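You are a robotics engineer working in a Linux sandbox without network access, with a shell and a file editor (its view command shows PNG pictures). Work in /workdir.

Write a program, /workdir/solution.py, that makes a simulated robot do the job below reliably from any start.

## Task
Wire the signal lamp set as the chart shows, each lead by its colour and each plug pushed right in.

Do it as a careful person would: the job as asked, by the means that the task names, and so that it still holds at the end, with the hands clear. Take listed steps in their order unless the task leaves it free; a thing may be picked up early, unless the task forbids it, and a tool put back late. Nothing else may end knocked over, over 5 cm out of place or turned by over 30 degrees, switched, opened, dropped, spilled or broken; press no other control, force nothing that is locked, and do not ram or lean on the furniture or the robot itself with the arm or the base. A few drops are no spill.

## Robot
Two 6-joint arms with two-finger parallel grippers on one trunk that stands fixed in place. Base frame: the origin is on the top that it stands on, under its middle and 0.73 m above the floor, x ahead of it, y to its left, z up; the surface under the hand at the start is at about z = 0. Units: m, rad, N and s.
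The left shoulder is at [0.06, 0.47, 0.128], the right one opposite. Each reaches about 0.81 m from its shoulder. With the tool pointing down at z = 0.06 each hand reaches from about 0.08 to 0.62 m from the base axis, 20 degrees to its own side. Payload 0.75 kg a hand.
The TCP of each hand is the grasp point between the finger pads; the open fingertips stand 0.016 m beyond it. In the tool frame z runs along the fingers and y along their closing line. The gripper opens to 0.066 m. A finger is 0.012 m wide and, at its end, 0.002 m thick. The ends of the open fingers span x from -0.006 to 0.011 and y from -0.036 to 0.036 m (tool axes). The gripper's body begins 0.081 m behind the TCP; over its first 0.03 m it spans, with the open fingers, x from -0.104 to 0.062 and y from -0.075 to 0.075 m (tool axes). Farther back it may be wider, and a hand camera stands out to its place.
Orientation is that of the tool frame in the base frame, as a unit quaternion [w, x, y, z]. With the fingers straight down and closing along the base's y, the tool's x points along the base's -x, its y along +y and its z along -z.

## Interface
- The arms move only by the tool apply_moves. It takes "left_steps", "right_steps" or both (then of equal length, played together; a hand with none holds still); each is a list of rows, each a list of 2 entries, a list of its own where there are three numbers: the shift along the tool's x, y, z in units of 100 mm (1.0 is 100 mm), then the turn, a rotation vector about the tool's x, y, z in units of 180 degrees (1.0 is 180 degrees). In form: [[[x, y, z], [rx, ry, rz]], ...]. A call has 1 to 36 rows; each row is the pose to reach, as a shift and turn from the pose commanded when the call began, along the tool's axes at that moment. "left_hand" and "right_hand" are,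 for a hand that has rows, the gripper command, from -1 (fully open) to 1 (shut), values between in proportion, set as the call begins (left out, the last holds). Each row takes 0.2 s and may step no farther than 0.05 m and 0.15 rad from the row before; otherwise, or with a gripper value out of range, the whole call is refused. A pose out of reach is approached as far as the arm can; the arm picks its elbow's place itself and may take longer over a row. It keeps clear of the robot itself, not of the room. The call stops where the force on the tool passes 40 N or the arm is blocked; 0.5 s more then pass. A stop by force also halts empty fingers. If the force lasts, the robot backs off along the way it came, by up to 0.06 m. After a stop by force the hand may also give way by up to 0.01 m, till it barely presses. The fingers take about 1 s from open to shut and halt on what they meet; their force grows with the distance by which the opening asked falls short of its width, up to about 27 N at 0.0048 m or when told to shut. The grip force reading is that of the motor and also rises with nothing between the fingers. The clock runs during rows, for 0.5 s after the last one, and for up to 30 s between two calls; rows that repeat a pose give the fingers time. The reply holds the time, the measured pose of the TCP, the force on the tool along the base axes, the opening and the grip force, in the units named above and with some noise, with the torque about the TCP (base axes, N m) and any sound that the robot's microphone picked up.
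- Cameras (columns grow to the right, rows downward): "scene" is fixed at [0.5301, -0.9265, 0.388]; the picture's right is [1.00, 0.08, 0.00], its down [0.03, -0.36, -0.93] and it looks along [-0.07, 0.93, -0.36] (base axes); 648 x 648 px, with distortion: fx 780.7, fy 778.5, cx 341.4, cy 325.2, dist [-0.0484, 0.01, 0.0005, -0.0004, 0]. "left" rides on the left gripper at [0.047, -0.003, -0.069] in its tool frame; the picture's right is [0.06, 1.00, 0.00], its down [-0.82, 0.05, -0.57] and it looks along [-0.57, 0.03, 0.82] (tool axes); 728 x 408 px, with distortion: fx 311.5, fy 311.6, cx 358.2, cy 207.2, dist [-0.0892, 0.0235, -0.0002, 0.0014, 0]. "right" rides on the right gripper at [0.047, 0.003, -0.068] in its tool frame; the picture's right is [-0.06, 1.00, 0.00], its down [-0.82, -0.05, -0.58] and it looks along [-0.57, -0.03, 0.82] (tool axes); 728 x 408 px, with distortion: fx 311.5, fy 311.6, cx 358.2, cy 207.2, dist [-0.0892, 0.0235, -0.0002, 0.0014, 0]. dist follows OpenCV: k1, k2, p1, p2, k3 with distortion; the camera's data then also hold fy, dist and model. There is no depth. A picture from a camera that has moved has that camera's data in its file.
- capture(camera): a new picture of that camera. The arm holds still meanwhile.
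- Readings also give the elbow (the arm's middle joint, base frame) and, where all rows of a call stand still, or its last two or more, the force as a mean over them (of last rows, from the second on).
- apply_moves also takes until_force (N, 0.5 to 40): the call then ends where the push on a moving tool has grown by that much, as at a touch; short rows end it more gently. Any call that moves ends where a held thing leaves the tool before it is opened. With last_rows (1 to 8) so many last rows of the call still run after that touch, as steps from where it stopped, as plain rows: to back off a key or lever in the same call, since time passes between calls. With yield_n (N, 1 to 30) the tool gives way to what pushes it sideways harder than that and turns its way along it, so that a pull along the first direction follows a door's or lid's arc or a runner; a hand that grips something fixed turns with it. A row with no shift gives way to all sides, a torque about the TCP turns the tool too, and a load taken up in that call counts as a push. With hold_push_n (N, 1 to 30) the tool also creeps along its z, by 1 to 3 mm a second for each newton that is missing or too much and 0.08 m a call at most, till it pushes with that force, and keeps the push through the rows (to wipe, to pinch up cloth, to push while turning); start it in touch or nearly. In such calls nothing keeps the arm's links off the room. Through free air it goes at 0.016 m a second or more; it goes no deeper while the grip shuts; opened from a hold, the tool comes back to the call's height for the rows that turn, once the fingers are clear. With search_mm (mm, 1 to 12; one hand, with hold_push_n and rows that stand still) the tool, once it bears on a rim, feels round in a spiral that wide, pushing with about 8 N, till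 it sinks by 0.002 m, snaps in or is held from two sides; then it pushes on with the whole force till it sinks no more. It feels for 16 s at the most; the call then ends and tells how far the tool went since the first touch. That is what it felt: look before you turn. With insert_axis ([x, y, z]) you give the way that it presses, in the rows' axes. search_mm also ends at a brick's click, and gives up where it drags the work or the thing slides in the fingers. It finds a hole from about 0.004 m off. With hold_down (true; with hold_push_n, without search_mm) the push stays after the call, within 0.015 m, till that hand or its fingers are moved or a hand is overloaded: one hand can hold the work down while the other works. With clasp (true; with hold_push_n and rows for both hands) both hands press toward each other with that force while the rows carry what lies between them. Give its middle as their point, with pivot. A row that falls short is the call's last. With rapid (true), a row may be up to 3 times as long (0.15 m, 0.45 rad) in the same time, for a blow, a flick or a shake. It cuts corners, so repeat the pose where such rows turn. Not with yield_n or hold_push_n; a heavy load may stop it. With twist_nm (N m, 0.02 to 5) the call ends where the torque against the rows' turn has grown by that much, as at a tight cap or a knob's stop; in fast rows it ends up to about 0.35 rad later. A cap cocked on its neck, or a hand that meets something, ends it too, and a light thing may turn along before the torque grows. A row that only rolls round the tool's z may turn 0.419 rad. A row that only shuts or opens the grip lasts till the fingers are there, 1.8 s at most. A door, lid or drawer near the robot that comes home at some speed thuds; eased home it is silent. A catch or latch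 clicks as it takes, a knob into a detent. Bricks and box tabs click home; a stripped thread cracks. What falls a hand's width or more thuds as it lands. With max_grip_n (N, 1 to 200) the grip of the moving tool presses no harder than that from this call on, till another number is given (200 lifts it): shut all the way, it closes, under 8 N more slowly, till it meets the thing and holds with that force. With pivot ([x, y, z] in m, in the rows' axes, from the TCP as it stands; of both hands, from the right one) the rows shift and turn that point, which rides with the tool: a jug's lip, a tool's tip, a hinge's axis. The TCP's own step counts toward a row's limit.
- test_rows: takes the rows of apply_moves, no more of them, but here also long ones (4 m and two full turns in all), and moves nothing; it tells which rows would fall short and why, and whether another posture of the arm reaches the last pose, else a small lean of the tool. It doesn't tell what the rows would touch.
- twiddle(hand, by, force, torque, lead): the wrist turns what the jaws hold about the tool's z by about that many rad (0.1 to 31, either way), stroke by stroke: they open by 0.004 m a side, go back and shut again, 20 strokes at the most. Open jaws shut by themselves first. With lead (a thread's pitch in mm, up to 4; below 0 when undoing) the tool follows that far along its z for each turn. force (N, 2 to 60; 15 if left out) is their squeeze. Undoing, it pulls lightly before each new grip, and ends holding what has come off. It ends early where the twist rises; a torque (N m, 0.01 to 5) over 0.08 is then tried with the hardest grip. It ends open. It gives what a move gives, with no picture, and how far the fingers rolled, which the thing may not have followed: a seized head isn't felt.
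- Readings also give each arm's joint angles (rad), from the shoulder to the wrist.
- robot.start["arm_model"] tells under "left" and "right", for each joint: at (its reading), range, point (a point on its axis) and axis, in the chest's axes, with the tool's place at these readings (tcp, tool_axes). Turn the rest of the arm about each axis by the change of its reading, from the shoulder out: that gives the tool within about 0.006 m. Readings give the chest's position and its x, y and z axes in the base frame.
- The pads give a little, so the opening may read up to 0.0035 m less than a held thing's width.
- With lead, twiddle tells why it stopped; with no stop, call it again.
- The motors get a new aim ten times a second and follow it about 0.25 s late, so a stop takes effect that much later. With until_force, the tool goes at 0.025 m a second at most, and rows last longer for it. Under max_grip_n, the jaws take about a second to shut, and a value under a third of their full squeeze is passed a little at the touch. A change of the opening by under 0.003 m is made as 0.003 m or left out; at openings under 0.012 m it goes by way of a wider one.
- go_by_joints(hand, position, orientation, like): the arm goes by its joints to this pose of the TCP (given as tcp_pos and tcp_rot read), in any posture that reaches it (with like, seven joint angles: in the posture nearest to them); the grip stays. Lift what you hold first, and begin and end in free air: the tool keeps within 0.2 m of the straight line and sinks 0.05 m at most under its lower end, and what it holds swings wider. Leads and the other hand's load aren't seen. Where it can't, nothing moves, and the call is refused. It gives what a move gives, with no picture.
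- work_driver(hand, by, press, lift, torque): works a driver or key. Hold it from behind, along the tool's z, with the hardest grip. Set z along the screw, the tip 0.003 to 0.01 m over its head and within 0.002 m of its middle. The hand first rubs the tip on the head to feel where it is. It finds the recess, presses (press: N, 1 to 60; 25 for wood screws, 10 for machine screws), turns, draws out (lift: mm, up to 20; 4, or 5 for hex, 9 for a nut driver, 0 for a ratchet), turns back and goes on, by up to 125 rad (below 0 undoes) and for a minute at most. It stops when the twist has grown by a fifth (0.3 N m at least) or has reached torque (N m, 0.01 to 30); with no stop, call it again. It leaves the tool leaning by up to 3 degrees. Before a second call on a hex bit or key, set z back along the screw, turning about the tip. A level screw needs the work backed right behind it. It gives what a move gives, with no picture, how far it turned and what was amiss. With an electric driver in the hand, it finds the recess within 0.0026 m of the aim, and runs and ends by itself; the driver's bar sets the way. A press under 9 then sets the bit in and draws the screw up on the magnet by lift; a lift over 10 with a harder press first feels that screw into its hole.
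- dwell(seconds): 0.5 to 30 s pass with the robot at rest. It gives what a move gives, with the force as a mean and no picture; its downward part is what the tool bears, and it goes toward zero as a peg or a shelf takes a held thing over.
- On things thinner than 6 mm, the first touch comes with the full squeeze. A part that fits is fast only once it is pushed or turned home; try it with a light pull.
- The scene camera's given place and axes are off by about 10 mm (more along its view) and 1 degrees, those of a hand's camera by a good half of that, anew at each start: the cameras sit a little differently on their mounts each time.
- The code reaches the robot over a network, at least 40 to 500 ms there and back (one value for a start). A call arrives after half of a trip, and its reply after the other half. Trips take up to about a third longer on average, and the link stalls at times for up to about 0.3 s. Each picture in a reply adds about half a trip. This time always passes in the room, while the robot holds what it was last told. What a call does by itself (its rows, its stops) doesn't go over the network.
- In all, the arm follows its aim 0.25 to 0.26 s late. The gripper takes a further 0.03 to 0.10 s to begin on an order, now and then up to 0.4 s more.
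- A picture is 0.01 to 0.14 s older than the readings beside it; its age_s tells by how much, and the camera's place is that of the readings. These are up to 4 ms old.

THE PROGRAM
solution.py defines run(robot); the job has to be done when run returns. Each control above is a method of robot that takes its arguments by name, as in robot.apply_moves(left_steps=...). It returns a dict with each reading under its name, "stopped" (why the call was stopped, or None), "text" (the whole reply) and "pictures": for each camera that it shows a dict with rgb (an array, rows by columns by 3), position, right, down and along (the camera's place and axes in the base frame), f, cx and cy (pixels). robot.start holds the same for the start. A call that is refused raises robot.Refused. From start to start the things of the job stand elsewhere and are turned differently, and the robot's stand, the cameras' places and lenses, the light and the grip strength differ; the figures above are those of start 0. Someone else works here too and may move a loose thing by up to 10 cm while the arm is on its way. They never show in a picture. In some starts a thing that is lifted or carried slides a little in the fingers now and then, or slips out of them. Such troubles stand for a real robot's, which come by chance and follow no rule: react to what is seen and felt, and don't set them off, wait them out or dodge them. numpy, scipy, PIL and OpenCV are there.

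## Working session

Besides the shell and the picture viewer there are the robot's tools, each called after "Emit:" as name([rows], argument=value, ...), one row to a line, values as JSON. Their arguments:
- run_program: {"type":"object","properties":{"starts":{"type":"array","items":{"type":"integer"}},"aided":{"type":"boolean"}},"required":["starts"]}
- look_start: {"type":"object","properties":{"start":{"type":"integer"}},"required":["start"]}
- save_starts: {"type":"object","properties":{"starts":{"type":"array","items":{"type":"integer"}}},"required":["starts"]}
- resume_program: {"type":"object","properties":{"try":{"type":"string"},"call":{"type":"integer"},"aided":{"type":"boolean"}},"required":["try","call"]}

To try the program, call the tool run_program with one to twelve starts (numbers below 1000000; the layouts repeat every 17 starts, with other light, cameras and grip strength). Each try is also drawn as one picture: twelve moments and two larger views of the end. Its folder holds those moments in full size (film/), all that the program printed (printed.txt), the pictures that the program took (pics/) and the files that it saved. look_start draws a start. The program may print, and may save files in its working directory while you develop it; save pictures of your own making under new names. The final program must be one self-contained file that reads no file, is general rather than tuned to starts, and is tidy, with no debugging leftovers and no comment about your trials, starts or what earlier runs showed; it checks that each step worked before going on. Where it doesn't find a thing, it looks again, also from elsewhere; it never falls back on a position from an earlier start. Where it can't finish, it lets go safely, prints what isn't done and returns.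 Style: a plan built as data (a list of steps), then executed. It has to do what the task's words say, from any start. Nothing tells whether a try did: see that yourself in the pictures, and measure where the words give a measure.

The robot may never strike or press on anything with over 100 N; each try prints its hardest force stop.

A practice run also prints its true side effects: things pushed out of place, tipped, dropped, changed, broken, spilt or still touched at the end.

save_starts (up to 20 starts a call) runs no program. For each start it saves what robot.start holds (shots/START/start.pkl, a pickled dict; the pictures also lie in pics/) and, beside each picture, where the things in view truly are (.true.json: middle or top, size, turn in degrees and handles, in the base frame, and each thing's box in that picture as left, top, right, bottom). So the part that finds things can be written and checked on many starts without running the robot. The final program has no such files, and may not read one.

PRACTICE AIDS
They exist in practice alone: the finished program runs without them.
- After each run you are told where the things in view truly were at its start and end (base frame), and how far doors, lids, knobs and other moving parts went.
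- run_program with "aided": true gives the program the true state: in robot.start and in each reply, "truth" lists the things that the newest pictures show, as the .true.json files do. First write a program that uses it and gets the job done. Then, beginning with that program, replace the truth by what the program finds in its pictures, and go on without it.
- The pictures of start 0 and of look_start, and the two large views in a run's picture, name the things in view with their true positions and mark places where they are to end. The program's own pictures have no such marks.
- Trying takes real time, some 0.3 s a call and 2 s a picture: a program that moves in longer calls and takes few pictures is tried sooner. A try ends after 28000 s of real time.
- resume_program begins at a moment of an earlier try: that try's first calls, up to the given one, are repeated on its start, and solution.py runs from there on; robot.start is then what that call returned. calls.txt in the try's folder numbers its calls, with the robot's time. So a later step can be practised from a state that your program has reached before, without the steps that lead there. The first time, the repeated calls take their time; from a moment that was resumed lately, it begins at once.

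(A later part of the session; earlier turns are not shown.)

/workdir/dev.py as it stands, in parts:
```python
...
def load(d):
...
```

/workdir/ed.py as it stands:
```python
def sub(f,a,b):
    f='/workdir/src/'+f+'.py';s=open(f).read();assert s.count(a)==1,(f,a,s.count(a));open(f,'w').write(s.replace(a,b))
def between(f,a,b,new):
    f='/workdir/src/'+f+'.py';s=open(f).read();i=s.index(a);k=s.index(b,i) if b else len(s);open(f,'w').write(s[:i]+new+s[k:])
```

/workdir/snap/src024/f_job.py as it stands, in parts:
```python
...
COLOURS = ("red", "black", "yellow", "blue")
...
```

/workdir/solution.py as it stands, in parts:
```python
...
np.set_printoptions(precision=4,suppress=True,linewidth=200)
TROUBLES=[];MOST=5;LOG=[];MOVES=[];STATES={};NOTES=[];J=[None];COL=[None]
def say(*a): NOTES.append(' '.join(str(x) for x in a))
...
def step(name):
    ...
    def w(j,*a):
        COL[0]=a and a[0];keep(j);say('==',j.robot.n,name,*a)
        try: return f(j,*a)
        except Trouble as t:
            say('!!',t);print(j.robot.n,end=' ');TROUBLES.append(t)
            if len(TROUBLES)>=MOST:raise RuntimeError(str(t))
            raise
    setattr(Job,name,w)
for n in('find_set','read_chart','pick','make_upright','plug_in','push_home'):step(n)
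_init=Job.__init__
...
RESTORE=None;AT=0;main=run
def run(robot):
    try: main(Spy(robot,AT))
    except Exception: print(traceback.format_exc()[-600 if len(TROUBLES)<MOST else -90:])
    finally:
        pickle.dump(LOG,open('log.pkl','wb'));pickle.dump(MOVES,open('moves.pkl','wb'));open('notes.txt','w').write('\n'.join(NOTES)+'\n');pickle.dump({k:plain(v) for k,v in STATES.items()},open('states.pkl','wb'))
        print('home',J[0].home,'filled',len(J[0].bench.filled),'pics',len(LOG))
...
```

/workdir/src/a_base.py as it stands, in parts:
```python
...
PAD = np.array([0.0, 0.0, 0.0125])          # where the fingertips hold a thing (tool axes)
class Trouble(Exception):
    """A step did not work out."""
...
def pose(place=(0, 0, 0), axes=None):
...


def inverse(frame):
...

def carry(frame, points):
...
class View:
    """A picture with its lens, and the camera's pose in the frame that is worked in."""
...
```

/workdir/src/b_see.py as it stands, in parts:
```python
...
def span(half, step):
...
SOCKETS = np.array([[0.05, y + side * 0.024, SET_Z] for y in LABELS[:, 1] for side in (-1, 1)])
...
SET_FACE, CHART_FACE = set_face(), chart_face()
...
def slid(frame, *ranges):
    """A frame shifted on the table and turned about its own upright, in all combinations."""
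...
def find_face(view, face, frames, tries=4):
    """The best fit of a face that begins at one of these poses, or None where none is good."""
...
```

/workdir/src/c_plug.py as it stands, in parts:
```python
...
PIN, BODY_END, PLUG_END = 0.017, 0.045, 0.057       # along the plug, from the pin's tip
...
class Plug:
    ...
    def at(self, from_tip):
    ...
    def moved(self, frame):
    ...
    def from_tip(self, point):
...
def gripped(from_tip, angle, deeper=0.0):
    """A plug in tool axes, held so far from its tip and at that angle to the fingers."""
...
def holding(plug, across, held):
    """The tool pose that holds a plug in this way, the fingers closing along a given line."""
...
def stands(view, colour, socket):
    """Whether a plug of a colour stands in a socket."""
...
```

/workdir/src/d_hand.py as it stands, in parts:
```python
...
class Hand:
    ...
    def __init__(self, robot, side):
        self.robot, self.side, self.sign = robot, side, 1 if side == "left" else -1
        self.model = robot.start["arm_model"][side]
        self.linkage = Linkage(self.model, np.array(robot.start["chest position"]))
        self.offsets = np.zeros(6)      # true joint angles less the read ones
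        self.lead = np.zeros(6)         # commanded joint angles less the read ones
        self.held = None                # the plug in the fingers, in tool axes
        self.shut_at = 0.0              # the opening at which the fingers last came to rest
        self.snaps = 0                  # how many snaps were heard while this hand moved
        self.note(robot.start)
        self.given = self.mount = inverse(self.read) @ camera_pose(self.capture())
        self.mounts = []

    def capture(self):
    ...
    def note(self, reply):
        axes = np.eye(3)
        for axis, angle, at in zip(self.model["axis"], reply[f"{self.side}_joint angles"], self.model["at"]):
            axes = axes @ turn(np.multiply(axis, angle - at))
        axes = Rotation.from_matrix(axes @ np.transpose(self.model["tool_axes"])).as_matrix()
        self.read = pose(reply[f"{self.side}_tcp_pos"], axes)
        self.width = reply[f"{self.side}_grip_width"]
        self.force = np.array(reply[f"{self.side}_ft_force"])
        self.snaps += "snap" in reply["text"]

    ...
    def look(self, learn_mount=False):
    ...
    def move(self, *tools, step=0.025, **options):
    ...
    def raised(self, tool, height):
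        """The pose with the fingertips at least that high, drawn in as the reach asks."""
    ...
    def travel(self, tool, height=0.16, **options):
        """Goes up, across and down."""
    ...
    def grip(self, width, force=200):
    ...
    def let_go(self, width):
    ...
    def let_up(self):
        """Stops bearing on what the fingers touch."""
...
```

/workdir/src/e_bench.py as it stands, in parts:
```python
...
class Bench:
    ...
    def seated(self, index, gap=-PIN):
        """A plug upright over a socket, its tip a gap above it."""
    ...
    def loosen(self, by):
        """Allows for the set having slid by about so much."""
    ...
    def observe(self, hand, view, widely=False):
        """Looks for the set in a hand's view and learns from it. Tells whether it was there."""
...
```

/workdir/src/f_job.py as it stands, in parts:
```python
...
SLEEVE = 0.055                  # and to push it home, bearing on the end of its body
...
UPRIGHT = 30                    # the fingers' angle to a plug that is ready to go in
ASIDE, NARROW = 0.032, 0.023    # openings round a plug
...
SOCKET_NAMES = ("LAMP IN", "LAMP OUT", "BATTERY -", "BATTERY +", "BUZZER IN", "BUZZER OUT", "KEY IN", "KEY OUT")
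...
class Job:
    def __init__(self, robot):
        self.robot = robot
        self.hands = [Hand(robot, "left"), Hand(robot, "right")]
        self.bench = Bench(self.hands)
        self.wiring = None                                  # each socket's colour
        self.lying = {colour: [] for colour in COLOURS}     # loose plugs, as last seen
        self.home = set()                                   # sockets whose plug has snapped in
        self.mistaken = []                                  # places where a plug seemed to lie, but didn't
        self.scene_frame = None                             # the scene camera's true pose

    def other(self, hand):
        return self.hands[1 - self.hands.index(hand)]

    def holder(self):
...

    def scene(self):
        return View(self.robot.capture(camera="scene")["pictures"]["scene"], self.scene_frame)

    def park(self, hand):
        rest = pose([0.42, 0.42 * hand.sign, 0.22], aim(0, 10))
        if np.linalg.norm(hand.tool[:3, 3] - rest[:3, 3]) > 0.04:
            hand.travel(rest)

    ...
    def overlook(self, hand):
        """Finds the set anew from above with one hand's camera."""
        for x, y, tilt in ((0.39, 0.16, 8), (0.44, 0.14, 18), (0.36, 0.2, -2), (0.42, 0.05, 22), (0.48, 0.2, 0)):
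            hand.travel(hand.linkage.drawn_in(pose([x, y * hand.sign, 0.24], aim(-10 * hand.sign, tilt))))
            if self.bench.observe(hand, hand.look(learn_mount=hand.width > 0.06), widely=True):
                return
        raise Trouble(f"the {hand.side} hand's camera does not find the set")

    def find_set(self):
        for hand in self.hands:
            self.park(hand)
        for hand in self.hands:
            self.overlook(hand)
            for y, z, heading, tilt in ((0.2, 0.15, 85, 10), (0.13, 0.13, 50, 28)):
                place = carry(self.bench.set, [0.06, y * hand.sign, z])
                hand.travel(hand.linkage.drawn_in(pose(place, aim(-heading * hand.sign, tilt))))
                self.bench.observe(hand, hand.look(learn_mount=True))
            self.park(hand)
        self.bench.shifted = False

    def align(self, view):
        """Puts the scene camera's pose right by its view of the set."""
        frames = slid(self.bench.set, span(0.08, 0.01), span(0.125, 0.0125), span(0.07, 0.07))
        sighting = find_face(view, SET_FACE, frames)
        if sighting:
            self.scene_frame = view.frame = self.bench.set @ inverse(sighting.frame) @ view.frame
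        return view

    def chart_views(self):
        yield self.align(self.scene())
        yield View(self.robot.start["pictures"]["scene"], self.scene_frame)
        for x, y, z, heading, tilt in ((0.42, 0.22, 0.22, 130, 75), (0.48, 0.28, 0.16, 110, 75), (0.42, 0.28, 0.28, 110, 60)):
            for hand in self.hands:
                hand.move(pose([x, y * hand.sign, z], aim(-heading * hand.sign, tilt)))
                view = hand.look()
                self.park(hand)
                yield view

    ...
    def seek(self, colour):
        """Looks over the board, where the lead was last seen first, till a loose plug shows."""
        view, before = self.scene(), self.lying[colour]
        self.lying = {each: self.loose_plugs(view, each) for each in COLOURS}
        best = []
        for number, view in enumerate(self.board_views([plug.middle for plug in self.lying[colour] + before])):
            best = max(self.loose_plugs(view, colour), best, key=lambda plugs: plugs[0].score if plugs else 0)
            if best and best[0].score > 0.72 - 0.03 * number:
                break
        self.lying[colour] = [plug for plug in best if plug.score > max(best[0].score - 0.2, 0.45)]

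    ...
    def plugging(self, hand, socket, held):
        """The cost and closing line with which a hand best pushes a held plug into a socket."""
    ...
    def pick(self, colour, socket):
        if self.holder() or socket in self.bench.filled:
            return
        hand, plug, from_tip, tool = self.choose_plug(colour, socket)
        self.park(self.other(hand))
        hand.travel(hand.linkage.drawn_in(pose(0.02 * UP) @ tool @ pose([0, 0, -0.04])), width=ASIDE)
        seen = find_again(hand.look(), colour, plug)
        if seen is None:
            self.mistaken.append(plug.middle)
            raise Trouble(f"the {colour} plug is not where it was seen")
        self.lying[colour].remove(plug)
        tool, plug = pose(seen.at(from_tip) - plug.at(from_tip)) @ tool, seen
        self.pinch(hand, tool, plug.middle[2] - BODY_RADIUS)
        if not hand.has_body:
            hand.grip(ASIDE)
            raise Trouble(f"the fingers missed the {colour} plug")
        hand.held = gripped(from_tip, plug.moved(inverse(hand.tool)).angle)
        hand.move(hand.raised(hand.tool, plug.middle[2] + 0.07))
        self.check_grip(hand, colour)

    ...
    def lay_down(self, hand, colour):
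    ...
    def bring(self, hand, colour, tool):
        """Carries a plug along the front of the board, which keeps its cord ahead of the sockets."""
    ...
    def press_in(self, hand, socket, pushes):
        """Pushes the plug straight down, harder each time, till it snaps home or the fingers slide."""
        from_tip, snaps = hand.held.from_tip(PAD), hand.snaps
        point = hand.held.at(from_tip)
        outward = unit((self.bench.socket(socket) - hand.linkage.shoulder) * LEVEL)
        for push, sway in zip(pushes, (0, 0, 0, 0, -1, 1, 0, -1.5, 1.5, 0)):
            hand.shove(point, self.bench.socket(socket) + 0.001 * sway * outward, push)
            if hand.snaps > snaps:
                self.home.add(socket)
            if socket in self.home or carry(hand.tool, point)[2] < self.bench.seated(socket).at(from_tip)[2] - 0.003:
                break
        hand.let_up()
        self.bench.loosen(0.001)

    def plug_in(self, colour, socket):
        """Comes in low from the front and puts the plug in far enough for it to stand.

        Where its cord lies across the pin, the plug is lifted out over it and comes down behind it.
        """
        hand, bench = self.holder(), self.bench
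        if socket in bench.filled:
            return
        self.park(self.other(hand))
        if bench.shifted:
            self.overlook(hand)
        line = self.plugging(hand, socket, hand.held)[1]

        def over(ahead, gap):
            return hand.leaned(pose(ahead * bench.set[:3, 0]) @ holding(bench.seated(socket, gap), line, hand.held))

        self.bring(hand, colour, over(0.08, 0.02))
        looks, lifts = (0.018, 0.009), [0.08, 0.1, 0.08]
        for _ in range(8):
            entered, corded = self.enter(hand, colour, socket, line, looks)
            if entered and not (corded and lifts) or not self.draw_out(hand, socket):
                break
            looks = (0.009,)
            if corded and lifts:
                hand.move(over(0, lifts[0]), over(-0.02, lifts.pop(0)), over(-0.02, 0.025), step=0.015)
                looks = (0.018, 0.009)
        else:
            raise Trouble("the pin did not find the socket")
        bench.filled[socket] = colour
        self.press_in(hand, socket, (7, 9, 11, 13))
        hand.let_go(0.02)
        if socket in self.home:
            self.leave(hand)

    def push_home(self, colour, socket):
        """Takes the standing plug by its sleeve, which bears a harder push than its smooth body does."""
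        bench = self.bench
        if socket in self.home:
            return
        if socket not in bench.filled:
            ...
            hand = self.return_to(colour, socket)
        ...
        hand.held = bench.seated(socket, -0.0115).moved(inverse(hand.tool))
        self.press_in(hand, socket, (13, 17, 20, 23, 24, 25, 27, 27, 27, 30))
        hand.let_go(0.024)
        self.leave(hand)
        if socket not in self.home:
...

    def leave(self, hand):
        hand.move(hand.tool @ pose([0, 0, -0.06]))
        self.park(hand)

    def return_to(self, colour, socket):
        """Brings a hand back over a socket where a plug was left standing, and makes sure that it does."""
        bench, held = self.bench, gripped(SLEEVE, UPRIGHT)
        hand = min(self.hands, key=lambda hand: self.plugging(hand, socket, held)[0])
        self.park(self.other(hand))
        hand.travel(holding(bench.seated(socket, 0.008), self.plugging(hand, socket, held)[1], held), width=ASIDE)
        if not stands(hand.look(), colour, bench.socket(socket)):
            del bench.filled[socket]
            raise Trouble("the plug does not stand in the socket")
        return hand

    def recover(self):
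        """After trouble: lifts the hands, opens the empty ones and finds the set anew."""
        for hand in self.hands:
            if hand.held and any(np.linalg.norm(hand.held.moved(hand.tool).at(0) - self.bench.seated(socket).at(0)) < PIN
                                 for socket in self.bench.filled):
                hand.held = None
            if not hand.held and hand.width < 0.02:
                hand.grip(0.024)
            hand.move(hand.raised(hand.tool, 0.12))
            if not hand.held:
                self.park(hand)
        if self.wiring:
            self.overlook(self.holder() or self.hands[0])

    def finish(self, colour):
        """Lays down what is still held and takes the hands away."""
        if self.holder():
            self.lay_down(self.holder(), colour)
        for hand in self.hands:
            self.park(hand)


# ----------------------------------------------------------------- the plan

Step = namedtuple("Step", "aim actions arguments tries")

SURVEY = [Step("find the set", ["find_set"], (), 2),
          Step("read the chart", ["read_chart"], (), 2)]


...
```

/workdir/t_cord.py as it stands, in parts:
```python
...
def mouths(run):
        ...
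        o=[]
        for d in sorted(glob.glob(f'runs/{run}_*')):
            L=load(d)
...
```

View /workdir/v/a.png

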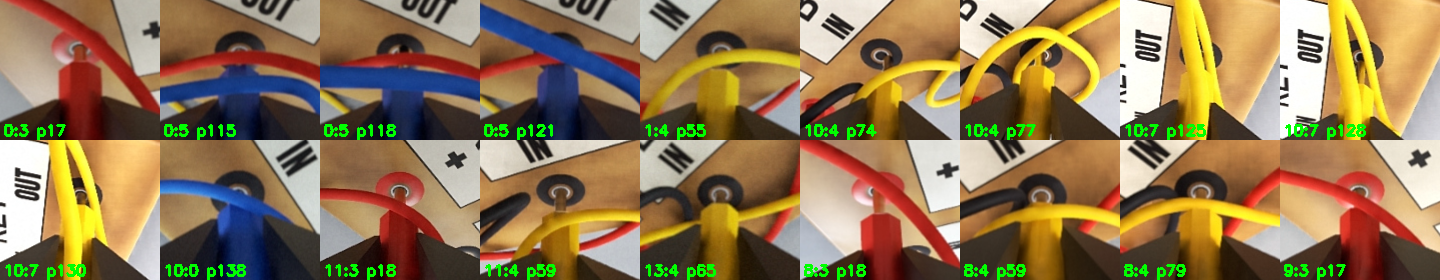

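```bash
cd /workdir && cat src/b_see.py | sed -n 60,219p; cat build.py
```

```text
        pixels = view.project(corners * [1, side, 1], mount)
        far = view.centre[0] + 900 * side
        rim = np.vstack([pixels, [pixels[-1, 0], 900], [far, 900], [far, pixels[0, 1] - 60]])
        cv2.fillPoly(covered, [np.round(rim).astype(np.int32)], 1)
    view.clear = 1 - cv2.dilate(covered, np.ones((3, 3), np.uint8)).astype(np.float32)


# --------------------------------------------- seeing the set and the chart
# The set's frame: origin on the table under its middle, x toward the sockets, y along their row.
# The chart's frame: origin at the middle of its foot, x out of its front.

BOARD_Z = 0.009
BOARD_MIDDLE, BOARD_HALF = np.array([0.085, 0.0]), np.array([0.185, 0.44])
SET_Z, SET_HALF = 0.037, np.array([0.08, 0.2])
LABELS = np.array([[0.022, 0.098 * k] for k in (-1.5, -0.5, 0.5, 1.5)])
LABEL_HALF = np.array([0.0145, 0.0435])
SOCKETS = np.array([[0.05, y + side * 0.024, SET_Z] for y in LABELS[:, 1] for side in (-1, 1)])
RING = 0.0085

SHEET = pose(axes=turn([0, np.radians(62), 0]))       # the chart's print; x runs down it
SHEET_HALF = np.array([0.15, 0.21])
PANELS = np.array([[-0.2265, 0.1 * k] for k in (-1.5, -0.5, 0.5, 1.5)])
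PANEL_HALF = np.array([0.0375, 0.046])
DOTS = np.array([[-0.2025, 0.05 * (k - 3.5), 0.0] for k in range(8)])


def outside(points, middles, half):
    """How far points lie outside the nearest of some rectangles; negative within."""
    return np.max(np.abs(points[..., None, :2] - middles) - half, axis=-1).min(axis=-1)


def rectangle_edges(middles, half, counts, tint):
    for middle in middles:
        corners = middle + half * [[1, 1], [1, -1], [-1, -1], [-1, 1], [1, 1]]
        for first, second, count in zip(corners, corners[1:], counts * 2):
            for share in np.linspace(0.08, 0.92, count):
                yield first + share * (second - first), first + (share + 0.01) * (second - first), tint


def ring_edges(middles, radius, tint):
    for middle in middles:
        for a in np.linspace(0, 2 * np.pi, 16, endpoint=False):
            yield *(middle + radius * np.array([np.cos(b), np.sin(b)]) for b in (a, a - 0.02)), tint


class Face:
    """A flat print: points that are tan or not, and edges at which a tint falls off."""

    def __init__(self, plane, points, depth_in_tan, edges):
        def lift(flat):
            return carry(plane, np.pad(flat, ((0, 0), (0, 1))))

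        clear = np.abs(depth_in_tan) > 0.001
        self.points, self.tan = lift(points[clear]), depth_in_tan[clear] > 0
        edge, onward, self.tints = map(np.array, zip(*edges))
        self.edge, self.onward = lift(edge), lift(onward)


def set_face():
    points = grid(np.arange(-0.002, 0.095, 0.0058), span(0.215, 0.0082))
    ring = np.linalg.norm(points[:, None] - SOCKETS[:, :2], axis=2).min(axis=1) - RING
    wood = np.min([outside(points, LABELS, LABEL_HALF), ring, -outside(points, [[0, 0]], SET_HALF)], axis=0)
    return Face(pose([0, 0, SET_Z]), points, wood,
                [*rectangle_edges(LABELS, LABEL_HALF, (14, 6), (0, 0, 1)),
                 *ring_edges(SOCKETS[:, :2], RING, (0.5, -1.7, 0.5))])


def chart_face():
    points = grid(np.arange(-0.29, -0.12, 0.012), span(0.205, 0.0102))
    return Face(SHEET, points, -outside(points, PANELS, PANEL_HALF),
                rectangle_edges(PANELS, PANEL_HALF, (10, 8), (0, 0, -1)))


SET_FACE, CHART_FACE = set_face(), chart_face()


def match_face(view, face, frames):
    """For each candidate pose of a face, how well the picture bears out where it is tan."""
    soft = blur(view.rgb, 1.0)
    tan = np.clip((soft[..., 1] - soft[..., 2]) / (soft[..., 1] + soft[..., 2] + 30), -0.05, 0.2)
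    image = np.dstack([tan, view.clear])
    scores = []
    for part in np.array_split(frames, -(-len(frames) // 200)):
        placed = face.points @ part[:, :3, :3].transpose(0, 2, 1) + part[:, None, :3, 3]
        value, weight = np.moveaxis(sample(image, view.project(placed)), -1, 0)
        total = weight.sum(axis=1, keepdims=True) + 1e-6
        a = value - (value * weight).sum(axis=1, keepdims=True) / total
        b = face.tan - (face.tan * weight).sum(axis=1, keepdims=True) / total
        spread = np.sqrt((weight * a * a).sum(axis=1) * (weight * b * b).sum(axis=1))
        scores.append((weight * a * b).sum(axis=1) / (spread + 2.0))
    return np.concatenate(scores)


def slid(frame, *ranges):
    """A frame shifted on the table and turned about its own upright, in all combinations."""
    return np.array([nudge([x, y, 0, 0, 0, a], frame[:3, 3]) @ frame for x, y, a in grid(*ranges)])


Sighting = namedtuple("Sighting", "frame pivot hits misses")


def fit_face(view, face, frame, reach):
    """Fits a face to the picture's edges, from a guess that is good to about the reach (m)."""
    edge = carry(frame, face.edge)
    shown = sample(view.clear, view.project(edge)) > 0.5
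    if shown.sum() < 25:
        return None
    distance = np.linalg.norm(edge - view.frame[:3, 3], axis=1)
    pivot = np.average(edge, axis=0, weights=shown / distance ** 2)
    away = np.linalg.norm(pivot - view.frame[:3, 3])

    def outline(change):
        placed = nudge(change, pivot) @ frame
        pixels = view.project(carry(placed, face.edge))
        return pixels, sideways(pixels, view.project(carry(placed, face.onward)))

    soft = blur(view.rgb, 0.7)
    widest = np.clip(reach * view.focal[0] / away, 4, 10)
    change, seen, fits = fit_outline(
        lambda probes: np.einsum("npc,nc->np", sample(soft, probes), face.tints), view.clear, outline,
        np.zeros(6), [reach] * 3 + [4 * reach] * 3, (*np.geomspace(widest, 1.5, 6), 1.5), 18)
    near = seen & (distance < 1.6 * away)
    return Sighting(nudge(change, pivot) @ frame, pivot, np.sum(near & fits), np.sum(near & ~fits))


def find_face(view, face, frames, tries=4):
    """The best fit of a face that begins at one of these poses, or None where none is good."""
    scores = match_face(view, face, frames)
    found = []
    while len(found) < tries and scores.max() > 0.15:
        frame = frames[scores.argmax()]
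        scores[np.linalg.norm(frames[:, :3, 3] - frame[:3, 3], axis=1) < 0.02] = 0
        finer = slid(frame, span(0.006, 0.003), span(0.006, 0.003), span(0.02, 0.02))
        found.append(fit_face(view, face, finer[match_face(view, face, finer).argmax()], 0.01))
    return best_sighting(found)


def best_sighting(sightings):
    good = [s for s in sightings if s and s.hits >= max(25, 1.2 * s.misses)]
    return max(good, key=lambda s: s.hits - 0.7 * s.misses, default=None)


def read_dots(view, chart):
    """The colour of each socket's dot on the chart; None where it is hidden or unclear."""
    angles = np.linspace(0, 2 * np.pi, 8, endpoint=False)
    middle = 0.003 * np.column_stack([np.cos(angles), np.sin(angles), 0 * angles])
    beside = np.array([[0, 0.015, 0], [0, -0.015, 0], [0.023, 0.013, 0], [0.023, -0.013, 0]])
    colours = []
    for dot in DOTS:
        pixels = view.project(carry(chart @ SHEET, dot + np.vstack([middle, beside])))
        rgb = sample(view.rgb, pixels) + 1
        ink, panel, paper = np.median(rgb[:8], axis=0), rgb[8:10], rgb[10:]
        r, g, b = ink / paper.mean(axis=0)
        fits = {"red": r - g > 0.25, "yellow": min(r, g) - b > 0.42, "blue": b - r > 0.25,
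                "black": max(r, g, b) < 0.5 and np.ptp([r, g, b]) < 0.15}
        plain = (sample(view.clear, pixels).min() > 0.9 and paper.min() > 60
                 and np.all(np.abs(panel[:, 0] / paper[:, 0] - 0.92) < 0.2))
        names = [name for name, fit in fits.items() if fit and plain]
        colours.append(names[0] if len(names) == 1 else None)
    return colours
# usage: build.py [final] | [RUN CALL] ; dev build adds logging (notes.txt, log.pkl, states.pkl), RUN CALL restores the state for resume
import sys,glob,pickle,os
s=''.join(open(f).read() for f in sorted(glob.glob('src/[a-w]_*.py')))
if sys.argv[1:]!=['final']:
    s+=open('src/x_log.py').read()
    if os.path.exists('src/x_main.py'): s+=open('src/x_main.py').read()
    if sys.argv[1:]:
        d=sorted(glob.glob(f'runs/{sys.argv[1].replace(":","_start")}*'))[0];n=int(sys.argv[2])
        s+='RESTORE=%s\nAT=%d\n'%(pickle.load(open(d+'/states.pkl','rb'))[n],n)
compile(s,'s','exec');open('solution.py','w').write(s)
```

```bash
cd /workdir && cat > t_scene.py <<'E'
from dev import *
import time
for run in sys.argv[1:]:
  for d in sorted(glob.glob(f'runs/{run}_*')):
    L=load(d);S=pickle.load(open(d+'/states.pkl','rb'));sf=eval(S[max(S)])['job']['scene_frame'];o=[]
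    for e in L:
        if e['cam']=='scene':
            v=View(e['pic'],sf);t=time.time()
            s=find_face(v,SET_FACE,slid(e['set'],span(0.11, 0.01), span(0.125, 0.0125), span(0.21, 0.07)))
            o.append('-' if not s else '%d/%d:%.0f'%(s.hits,s.misses,1e3*np.abs(carry(s.frame-e['set'],SOCKETS)).max()))
    print(d[5:],sf is not None,*o,'%.1fs'%(time.time()-t))
E
python t_scene.py 024 026
```

```text
024_start12 True 288/0:0 288/0:0 269/19:4 265/23:5 254/34:6 232/56:5 227/61:5 215/73:4 213/75:3 0.4s
024_start2 True 286/2:1 286/2:1 277/11:3 259/29:4 244/44:5 0.3s
024_start3 True 285/3:10 285/3:10 265/23:17 255/33:9 244/44:8 228/60:10 221/67:7 194/94:6 198/90:7 0.3s
024_start4 True 286/2:6 286/2:6 264/24:4 258/30:5 244/44:5 234/54:5 217/71:5 214/74:5 203/85:6 202/86:6 0.3s
024_start5 True 282/6:3 281/7:3 273/15:3 264/24:3 254/34:4 253/35:4 251/37:8 0.3s
024_start6 True 286/2:11 286/2:11 265/23:12 249/39:13 234/54:12 223/65:21 202/86:11 201/87:19 190/98:8 189/99:10 0.3s
026_start0 True 286/2:13 286/2:13 265/23:14 247/41:15 226/62:14 226/62:14 224/64:14 226/62:12 211/77:12 186/102:12 195/93:12 186/102:11 - 0.3s
026_start1 True 284/4:1 284/4:1 278/10:2 269/19:2 268/20:2 258/30:2 244/44:2 218/70:3 230/58:3 229/59:3 0.3s
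026_start10 True 288/0:7 288/0:8 276/12:9 275/13:12 265/23:11 250/38:11 186/102:10 185/103:10 251/37:12 252/36:15 - - 235/53:13 - - - - 210/78:16 204/84:14 0.3s
026_start11 True 287/1:5 285/3:5 257/31:4 253/35:3 239/49:3 224/64:2 209/79:1 - 186/102:1 184/104:1 0.3s
026_start13 True 281/7:20 281/7:20 266/22:21 246/42:20 225/63:17 214/74:19 188/100:17 - - 0.3s
026_start7 True 286/2:0 285/3:0 275/13:2 268/20:2 258/30:2 246/42:3 225/63:2 212/76:1 205/83:3 0.3s
026_start8 True 287/1:0 286/2:1 272/16:6 256/32:4 242/46:5 237/51:3 240/48:2 211/77:0 221/67:1 219/69:1 203/85:3 0.3s
026_start9 True 286/2:1 285/3:1 257/31:1 257/31:2 246/42:3 229/59:3 214/74:1 200/88:1 192/96:1 0.3s
```

```bash
cd /workdir && cat > t1.py <<'E'
from ed import *
between('f_job','    def scene(self):','    def park(','')
sub('f_job','''        self.scene_frame = None                             # the scene camera's true pose
''','''        self.scene_frame = None                             # the scene camera's true pose
        self.carried = None                                 # the colour of the plug picked up last
        self.troubled = False                               # whether the last step broke off
''')
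sub('f_job','''        """Finds the set anew from above with one hand's camera."""
''','''        """Finds the set anew from above with one hand's camera."""
        self.park(self.other(hand))
''')
sub('f_job','''            self.park(hand)
        self.bench.shifted = False
''','''            self.park(hand)
        self.bench.shifted = False
''')
between('f_job','    def align(self, view):','        yield View(self.robot.start','''    def scene(self, hand):
        """A view of the scene camera, whose pose is put right by the set. If that has been moved, the hand looks for it."""
        bench = self.bench
        view = View(self.robot.capture(camera="scene")["pictures"]["scene"], self.scene_frame)
        sighting = find_face(view, SET_FACE, slid(bench.set, span(0.11, 0.01), span(0.125, 0.0125), span(0.21, 0.07)))
        if sighting and self.scene_frame is None:
            self.scene_frame = view.frame = bench.set @ inverse(sighting.frame) @ view.frame
        elif bench.shifted or sighting and np.abs(carry(sighting.frame - bench.set, SOCKETS)).max() > 0.03:
            self.overlook(hand)
        return view

    def chart_views(self):
        yield self.scene(self.hands[0])
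''')
sub('f_job','view, before = self.scene(), self.lying[colour]','view, before = self.scene(self.hands[0]), self.lying[colour]')
sub('f_job','''        if bench.shifted:
            self.overlook(hand)
        line =''','''        self.scene(hand)
        line =''')
sub('f_job','''        if self.holder() or socket in self.bench.filled:
            return
        hand, plug''','''        if self.carried != colour:
            self.put_down()
        if self.holder() or socket in self.bench.filled:
            return
        self.carried = colour
        hand, plug''')
sub('d_hand','''        self.snaps = 0                  # how many snaps were heard while this hand moved''','''        self.snapped = False            # whether a snap was heard since this hand came to a socket''')
sub('d_hand','''self.snaps += "snap"''','''self.snapped |= "snap"''')
sub('f_job','''        from_tip, snaps = hand.held.from_tip(PAD), hand.snaps
''','''        from_tip = hand.held.from_tip(PAD)
''')
between('f_job','''            if hand.snaps > snaps:''','''    def plug_in''','''            if hand.snapped or carry(hand.tool, point)[2] < self.bench.seated(socket).at(from_tip)[2] - 0.003:
                break
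        hand.let_up()
        hand.let_go(0.02)
        self.bench.loosen(0.001)
        if hand.snapped:
            self.home.add(socket)

''')
sub('f_job','till it snaps home or the fingers slide."""','till it snaps home or the fingers slide, and lets go."""')
sub('f_job','''        self.press_in(hand, socket, (7, 9, 11, 13))
        hand.let_go(0.02)
''','''        self.press_in(hand, socket, (7, 9, 11, 13))
''')
sub('f_job','''27, 27, 30))
        hand.let_go(0.024)
''','''27, 27, 30))
''')
sub('f_job','''        self.bring(hand, colour, over(0.08, 0.02))
''','''        self.bring(hand, colour, over(0.08, 0.02))
        hand.snapped = False
''')
sub('f_job','''        hand.move(hand.tool @ pose([0, 0, -0.06]))
        self.park(hand)''','''        hand.move(hand.tool @ pose([0, 0, -0.06]))
        self.park(hand)''')
between('f_job','    def return_to',None,'''    def return_to(self, colour, socket):
        """Brings a hand back to a socket where a plug was left standing, and makes sure that it does."""
        bench, held = self.bench, gripped(SLEEVE, UPRIGHT)
        hand = min(self.hands, key=lambda hand: self.plugging(hand, socket, held)[0])
        line = self.plugging(hand, socket, held)[1]

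        def taking(back):
            return holding(bench.seated(socket, -STANDING), line, held) @ pose([0, 0, -back])

        self.put_down()
        self.park(self.other(hand))
        hand.travel(taking(0.03), width=ASIDE)
        view = hand.look()
        if not stands(view, colour, bench.socket(socket)):
            del bench.filled[socket]
            self.home.discard(socket)
            raise Trouble(f"the {colour} plug does not stand in {SOCKET_NAMES[socket]}")
        bench.observe(hand, view)
        if socket not in self.home:
            hand.move(taking(0.008), step=0.008, width=0.02)
            hand.snapped = False
        return hand

    def inspect(self):
        """Makes sure that each plug still stands in its socket; one that doesn't show from above is looked at closely."""
        self.put_down()
        self.overlook(self.hands[0])
        view = self.hands[0].look()
        for socket, colour in list(self.bench.filled.items()):
            if not stands(view, colour, self.bench.socket(socket)):
                self.return_to(colour, socket)

    def recover(self):
        """After trouble: lifts the hands, opens the empty ones and finds the set anew."""
        self.troubled = False
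        for hand in self.hands:
            if hand.held and any(np.linalg.norm(hand.held.moved(hand.tool).at(0) - self.bench.seated(socket).at(0)) < PIN
                                 for socket in self.bench.filled):
                hand.held = None
            if not hand.held and hand.width < 0.02:
                hand.grip(0.024)
            hand.move(hand.raised(hand.tool, 0.12))
        if self.wiring:
            self.overlook(self.holder() or self.hands[0])

    def put_down(self):
        if self.holder():
            self.lay_down(self.holder(), self.carried)

    def stand_clear(self):
        for hand in self.hands:
            if hand.held:
                hand.let_go(ASIDE)
            self.park(hand)


# ----------------------------------------------------------------- the plan

Step = namedtuple("Step", "aim actions arguments tries")

SURVEY = [Step("find the set and read the chart", ["find_set", "read_chart"], (), 3)]
CLEAR_UP = [Step("lay down what is still held", ["put_down"], (), 3),
            Step("take the hands away", ["stand_clear"], (), 3)]


def wiring_plan(wiring):
    """Lead by lead and from the middle of the row outward; a long lead comes last, outer end first."""
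    leads = [sorted((socket for socket, each in enumerate(wiring) if each == colour), key=lambda s: abs(s - 3.5))
             for colour in COLOURS]
    long = [lead for lead in leads if np.ptp(lead) > 4]
    plan = []
    for lead in [lead for lead in leads if lead not in long] + [lead[::-1] for lead in long]:
        for socket in lead:
            colour, name = wiring[socket], SOCKET_NAMES[socket]
            plan += [Step(f"put a {colour} plug into {name}", ["pick", "make_upright", "plug_in"], (colour, socket), 5),
                     Step(f"push the {colour} plug in {name} right in", ["push_home"], (colour, socket), 1)]
    return plan + [Step("see that all plugs have stayed in", ["inspect"], (), 1)]


def execute(job, step):
    """Carries out a step, beginning it anew after trouble. Tells whether it was done."""
    for _ in range(step.tries):
        try:
            if job.troubled:
                job.recover()
            for action in step.actions:
                getattr(job, action)(*step.arguments)
            return True
        except Exception as trouble:
            print(f"Trying to {step.aim}: {trouble}")
            job.troubled = True
    return False


def work_through(job, plan, rounds=1):
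    """Goes through a plan till each step is done; a step that is done already takes no action."""
    for _ in range(rounds):
        undone = [step for step in plan if not execute(job, step)]
        if not undone:
            return True
    for step in undone:
        print(f"NOT DONE: {step.aim}")
    return False


def run(robot):
    job = Job(robot)
    done = work_through(job, SURVEY) and work_through(job, wiring_plan(job.wiring), rounds=4)
    work_through(job, CLEAR_UP)
    print("All plugs are in and have snapped home." if done else "NOT DONE: the set is not fully wired")
''')
E
python t1.py; grep -n "def find_set" -A14 src/f_job.py; cat src/x_main.py; sed -n 1,40p notes.py; cat over.py
```

```text
76:    def find_set(self):
77-        for hand in self.hands:
78-            self.park(hand)
79-        for hand in self.hands:
80-            self.overlook(hand)
81-            for y, z, heading, tilt in ((0.2, 0.15, 85, 10), (0.13, 0.13, 50, 28)):
82-                place = carry(self.bench.set, [0.06, y * hand.sign, z])
83-                hand.travel(hand.linkage.drawn_in(pose(place, aim(-heading * hand.sign, tilt))))
84-                self.bench.observe(hand, hand.look(learn_mount=True))
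85-            self.park(hand)
86-        self.bench.shifted = False
87-
88-    def scene(self, hand):
89-        """A view of the scene camera, whose pose is put right by the set. If that has been moved, the hand looks for it."""
90-        bench = self.bench
_ex=execute
def execute(job,step):
    if RESTORE and (step.arguments[1] in job.bench.filled if step.arguments else job.wiring or (step.actions==['find_set'] and job.bench.set is not None)):return True
    return _ex(job,step)
# notes.py RUN [from to] : compact view of a run's notes
import sys,glob,re
d=sorted(glob.glob(f'runs/{sys.argv[1].replace(":","_start")}*'))[0];a,b=(map(int,sys.argv[2:4]) if sys.argv[3:] else (0,9999));n=0;o=''
for l in open(d+'/notes.txt'):
    l=l.rstrip();m=re.match(r'(== )?(\d+) ',l)
    if m:n=int(m[2])
    if not a<=n<=b:continue
    l=re.sub(r'\[\s+','[',l);l=re.sub(r'\s+\]',']',l);l=re.sub(r',? +',' ',l);l=re.sub(r'(\w+/)+(\w+/\w+)',r'\2',l)
    if re.match(r'\d+ [lr] ',l):
        if re.search(r'travel',l) and len(l.split())<=13:continue
        l=re.sub(r'-?0\.\d{3,4}\b',lambda m:'%.0f'%(1e3*float(m[0])),l)
    l=re.sub(r' w 11 3[012]\b','',l);l=re.sub(r'F \[(\S+) (\S+) (\S+)\]',lambda m:'F%.0f,%.0f,%.0f'%tuple(map(float,m.groups())),l);l=re.sub(r'(left|right) \S*check_grip','',l)
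    if l.startswith(' face'):l=l.split(' set ')[0]
    if l.startswith(' held'):l=' held'+l.split('->')[1]
    o+=(' |' if l[0]==' ' else '\n')+l[:170]
print(o)
# usage: over.py RUN : one line per plug
import sys,glob,re
for d in sorted(glob.glob(f'runs/{sys.argv[1].replace(":","_start")}*')):
    o='';prev=''
    for l in open(d+'/notes.txt'):
        w=l.split()
        if not w: continue
        if w[0]=='==' and w[2]=='pick':o+=' | %s:%s%s '%(w[1],w[3][:3],w[4])
        elif w[0]=='!!':o+=' ['+l[3:].strip()[:70]+']'
        elif w[0]=='entered':o+=('E' if w[1]=='True' else 'e')+'c'*(w[2]=='True')
        elif len(w)>2 and w[0].isdigit():
            t=w[-1] if w[1]=='PIC' else w[2]
            o+=next((c for k,c in(('board_views','v'),('pick/pinch/grip','P'),('fetch/pinch/grip','F'),('swing/grip','S'),('hand_over/grip','H'),('lay_down/let_go/grip','L'),('push_home/grip','U'),('plug_in/overlook','O')) if t.endswith(k)),'')
        elif re.match(r'\d+N',w[0]) and 'snap' in prev:o+=w[0][:-1]
        prev=l
    print(d[5:],o)
```

```bash
cd /workdir && cat > t1.py <<'E'
from ed import *
s=open('src/f_job.py').read().replace('-0.0115','-STANDING');open('src/f_job.py','w').write(s)
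sub('f_job','''LANE =''','''STANDING = 0.0115               # how deep its pin is in before that
LANE =''')
sub('x_log','''            if len(TROUBLES)>=MOST:raise RuntimeError(str(t))
            raise
''','''            if len(TROUBLES)>=MOST:raise Abort(str(t))
            raise
        except Exception as t:
            say('!! BUG',t);print(traceback.format_exc()[-700:]);TROUBLES.append(t)
            if len(TROUBLES)>=MOST:raise Abort(str(t))
            raise
''')
sub('x_log',"'plug_in','push_home'):step(n)","'plug_in','push_home','inspect','recover'):step(n)")
sub('x_log',"TROUBLES=[];MOST=5;","class Abort(BaseException):pass\nTROUBLES=[];MOST=14;")
sub('x_log',"except Exception: print(","except (Exception,Abort): print(")
E
python t1.py; cat > src/x_main.py <<'E'
_ex=execute
def execute(job,step):
    if RESTORE and job.wiring and step in SURVEY:return True
    return _ex(job,step)
E
cp src/x_main.py old/x_main_plain.py; sed -i "s#('plug_in/overlook','O')#('scene/overlook','O'),('return_to','R')#" over.py; sed -i "s#if t.endswith(k)),'')#if t.endswith(k) and (c not in 'OR' or w[1]=='PIC')),'')#" over.py; python build.py; python -m pyflakes solution.py 2>/dev/null | head
```

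```text
(no output)
```

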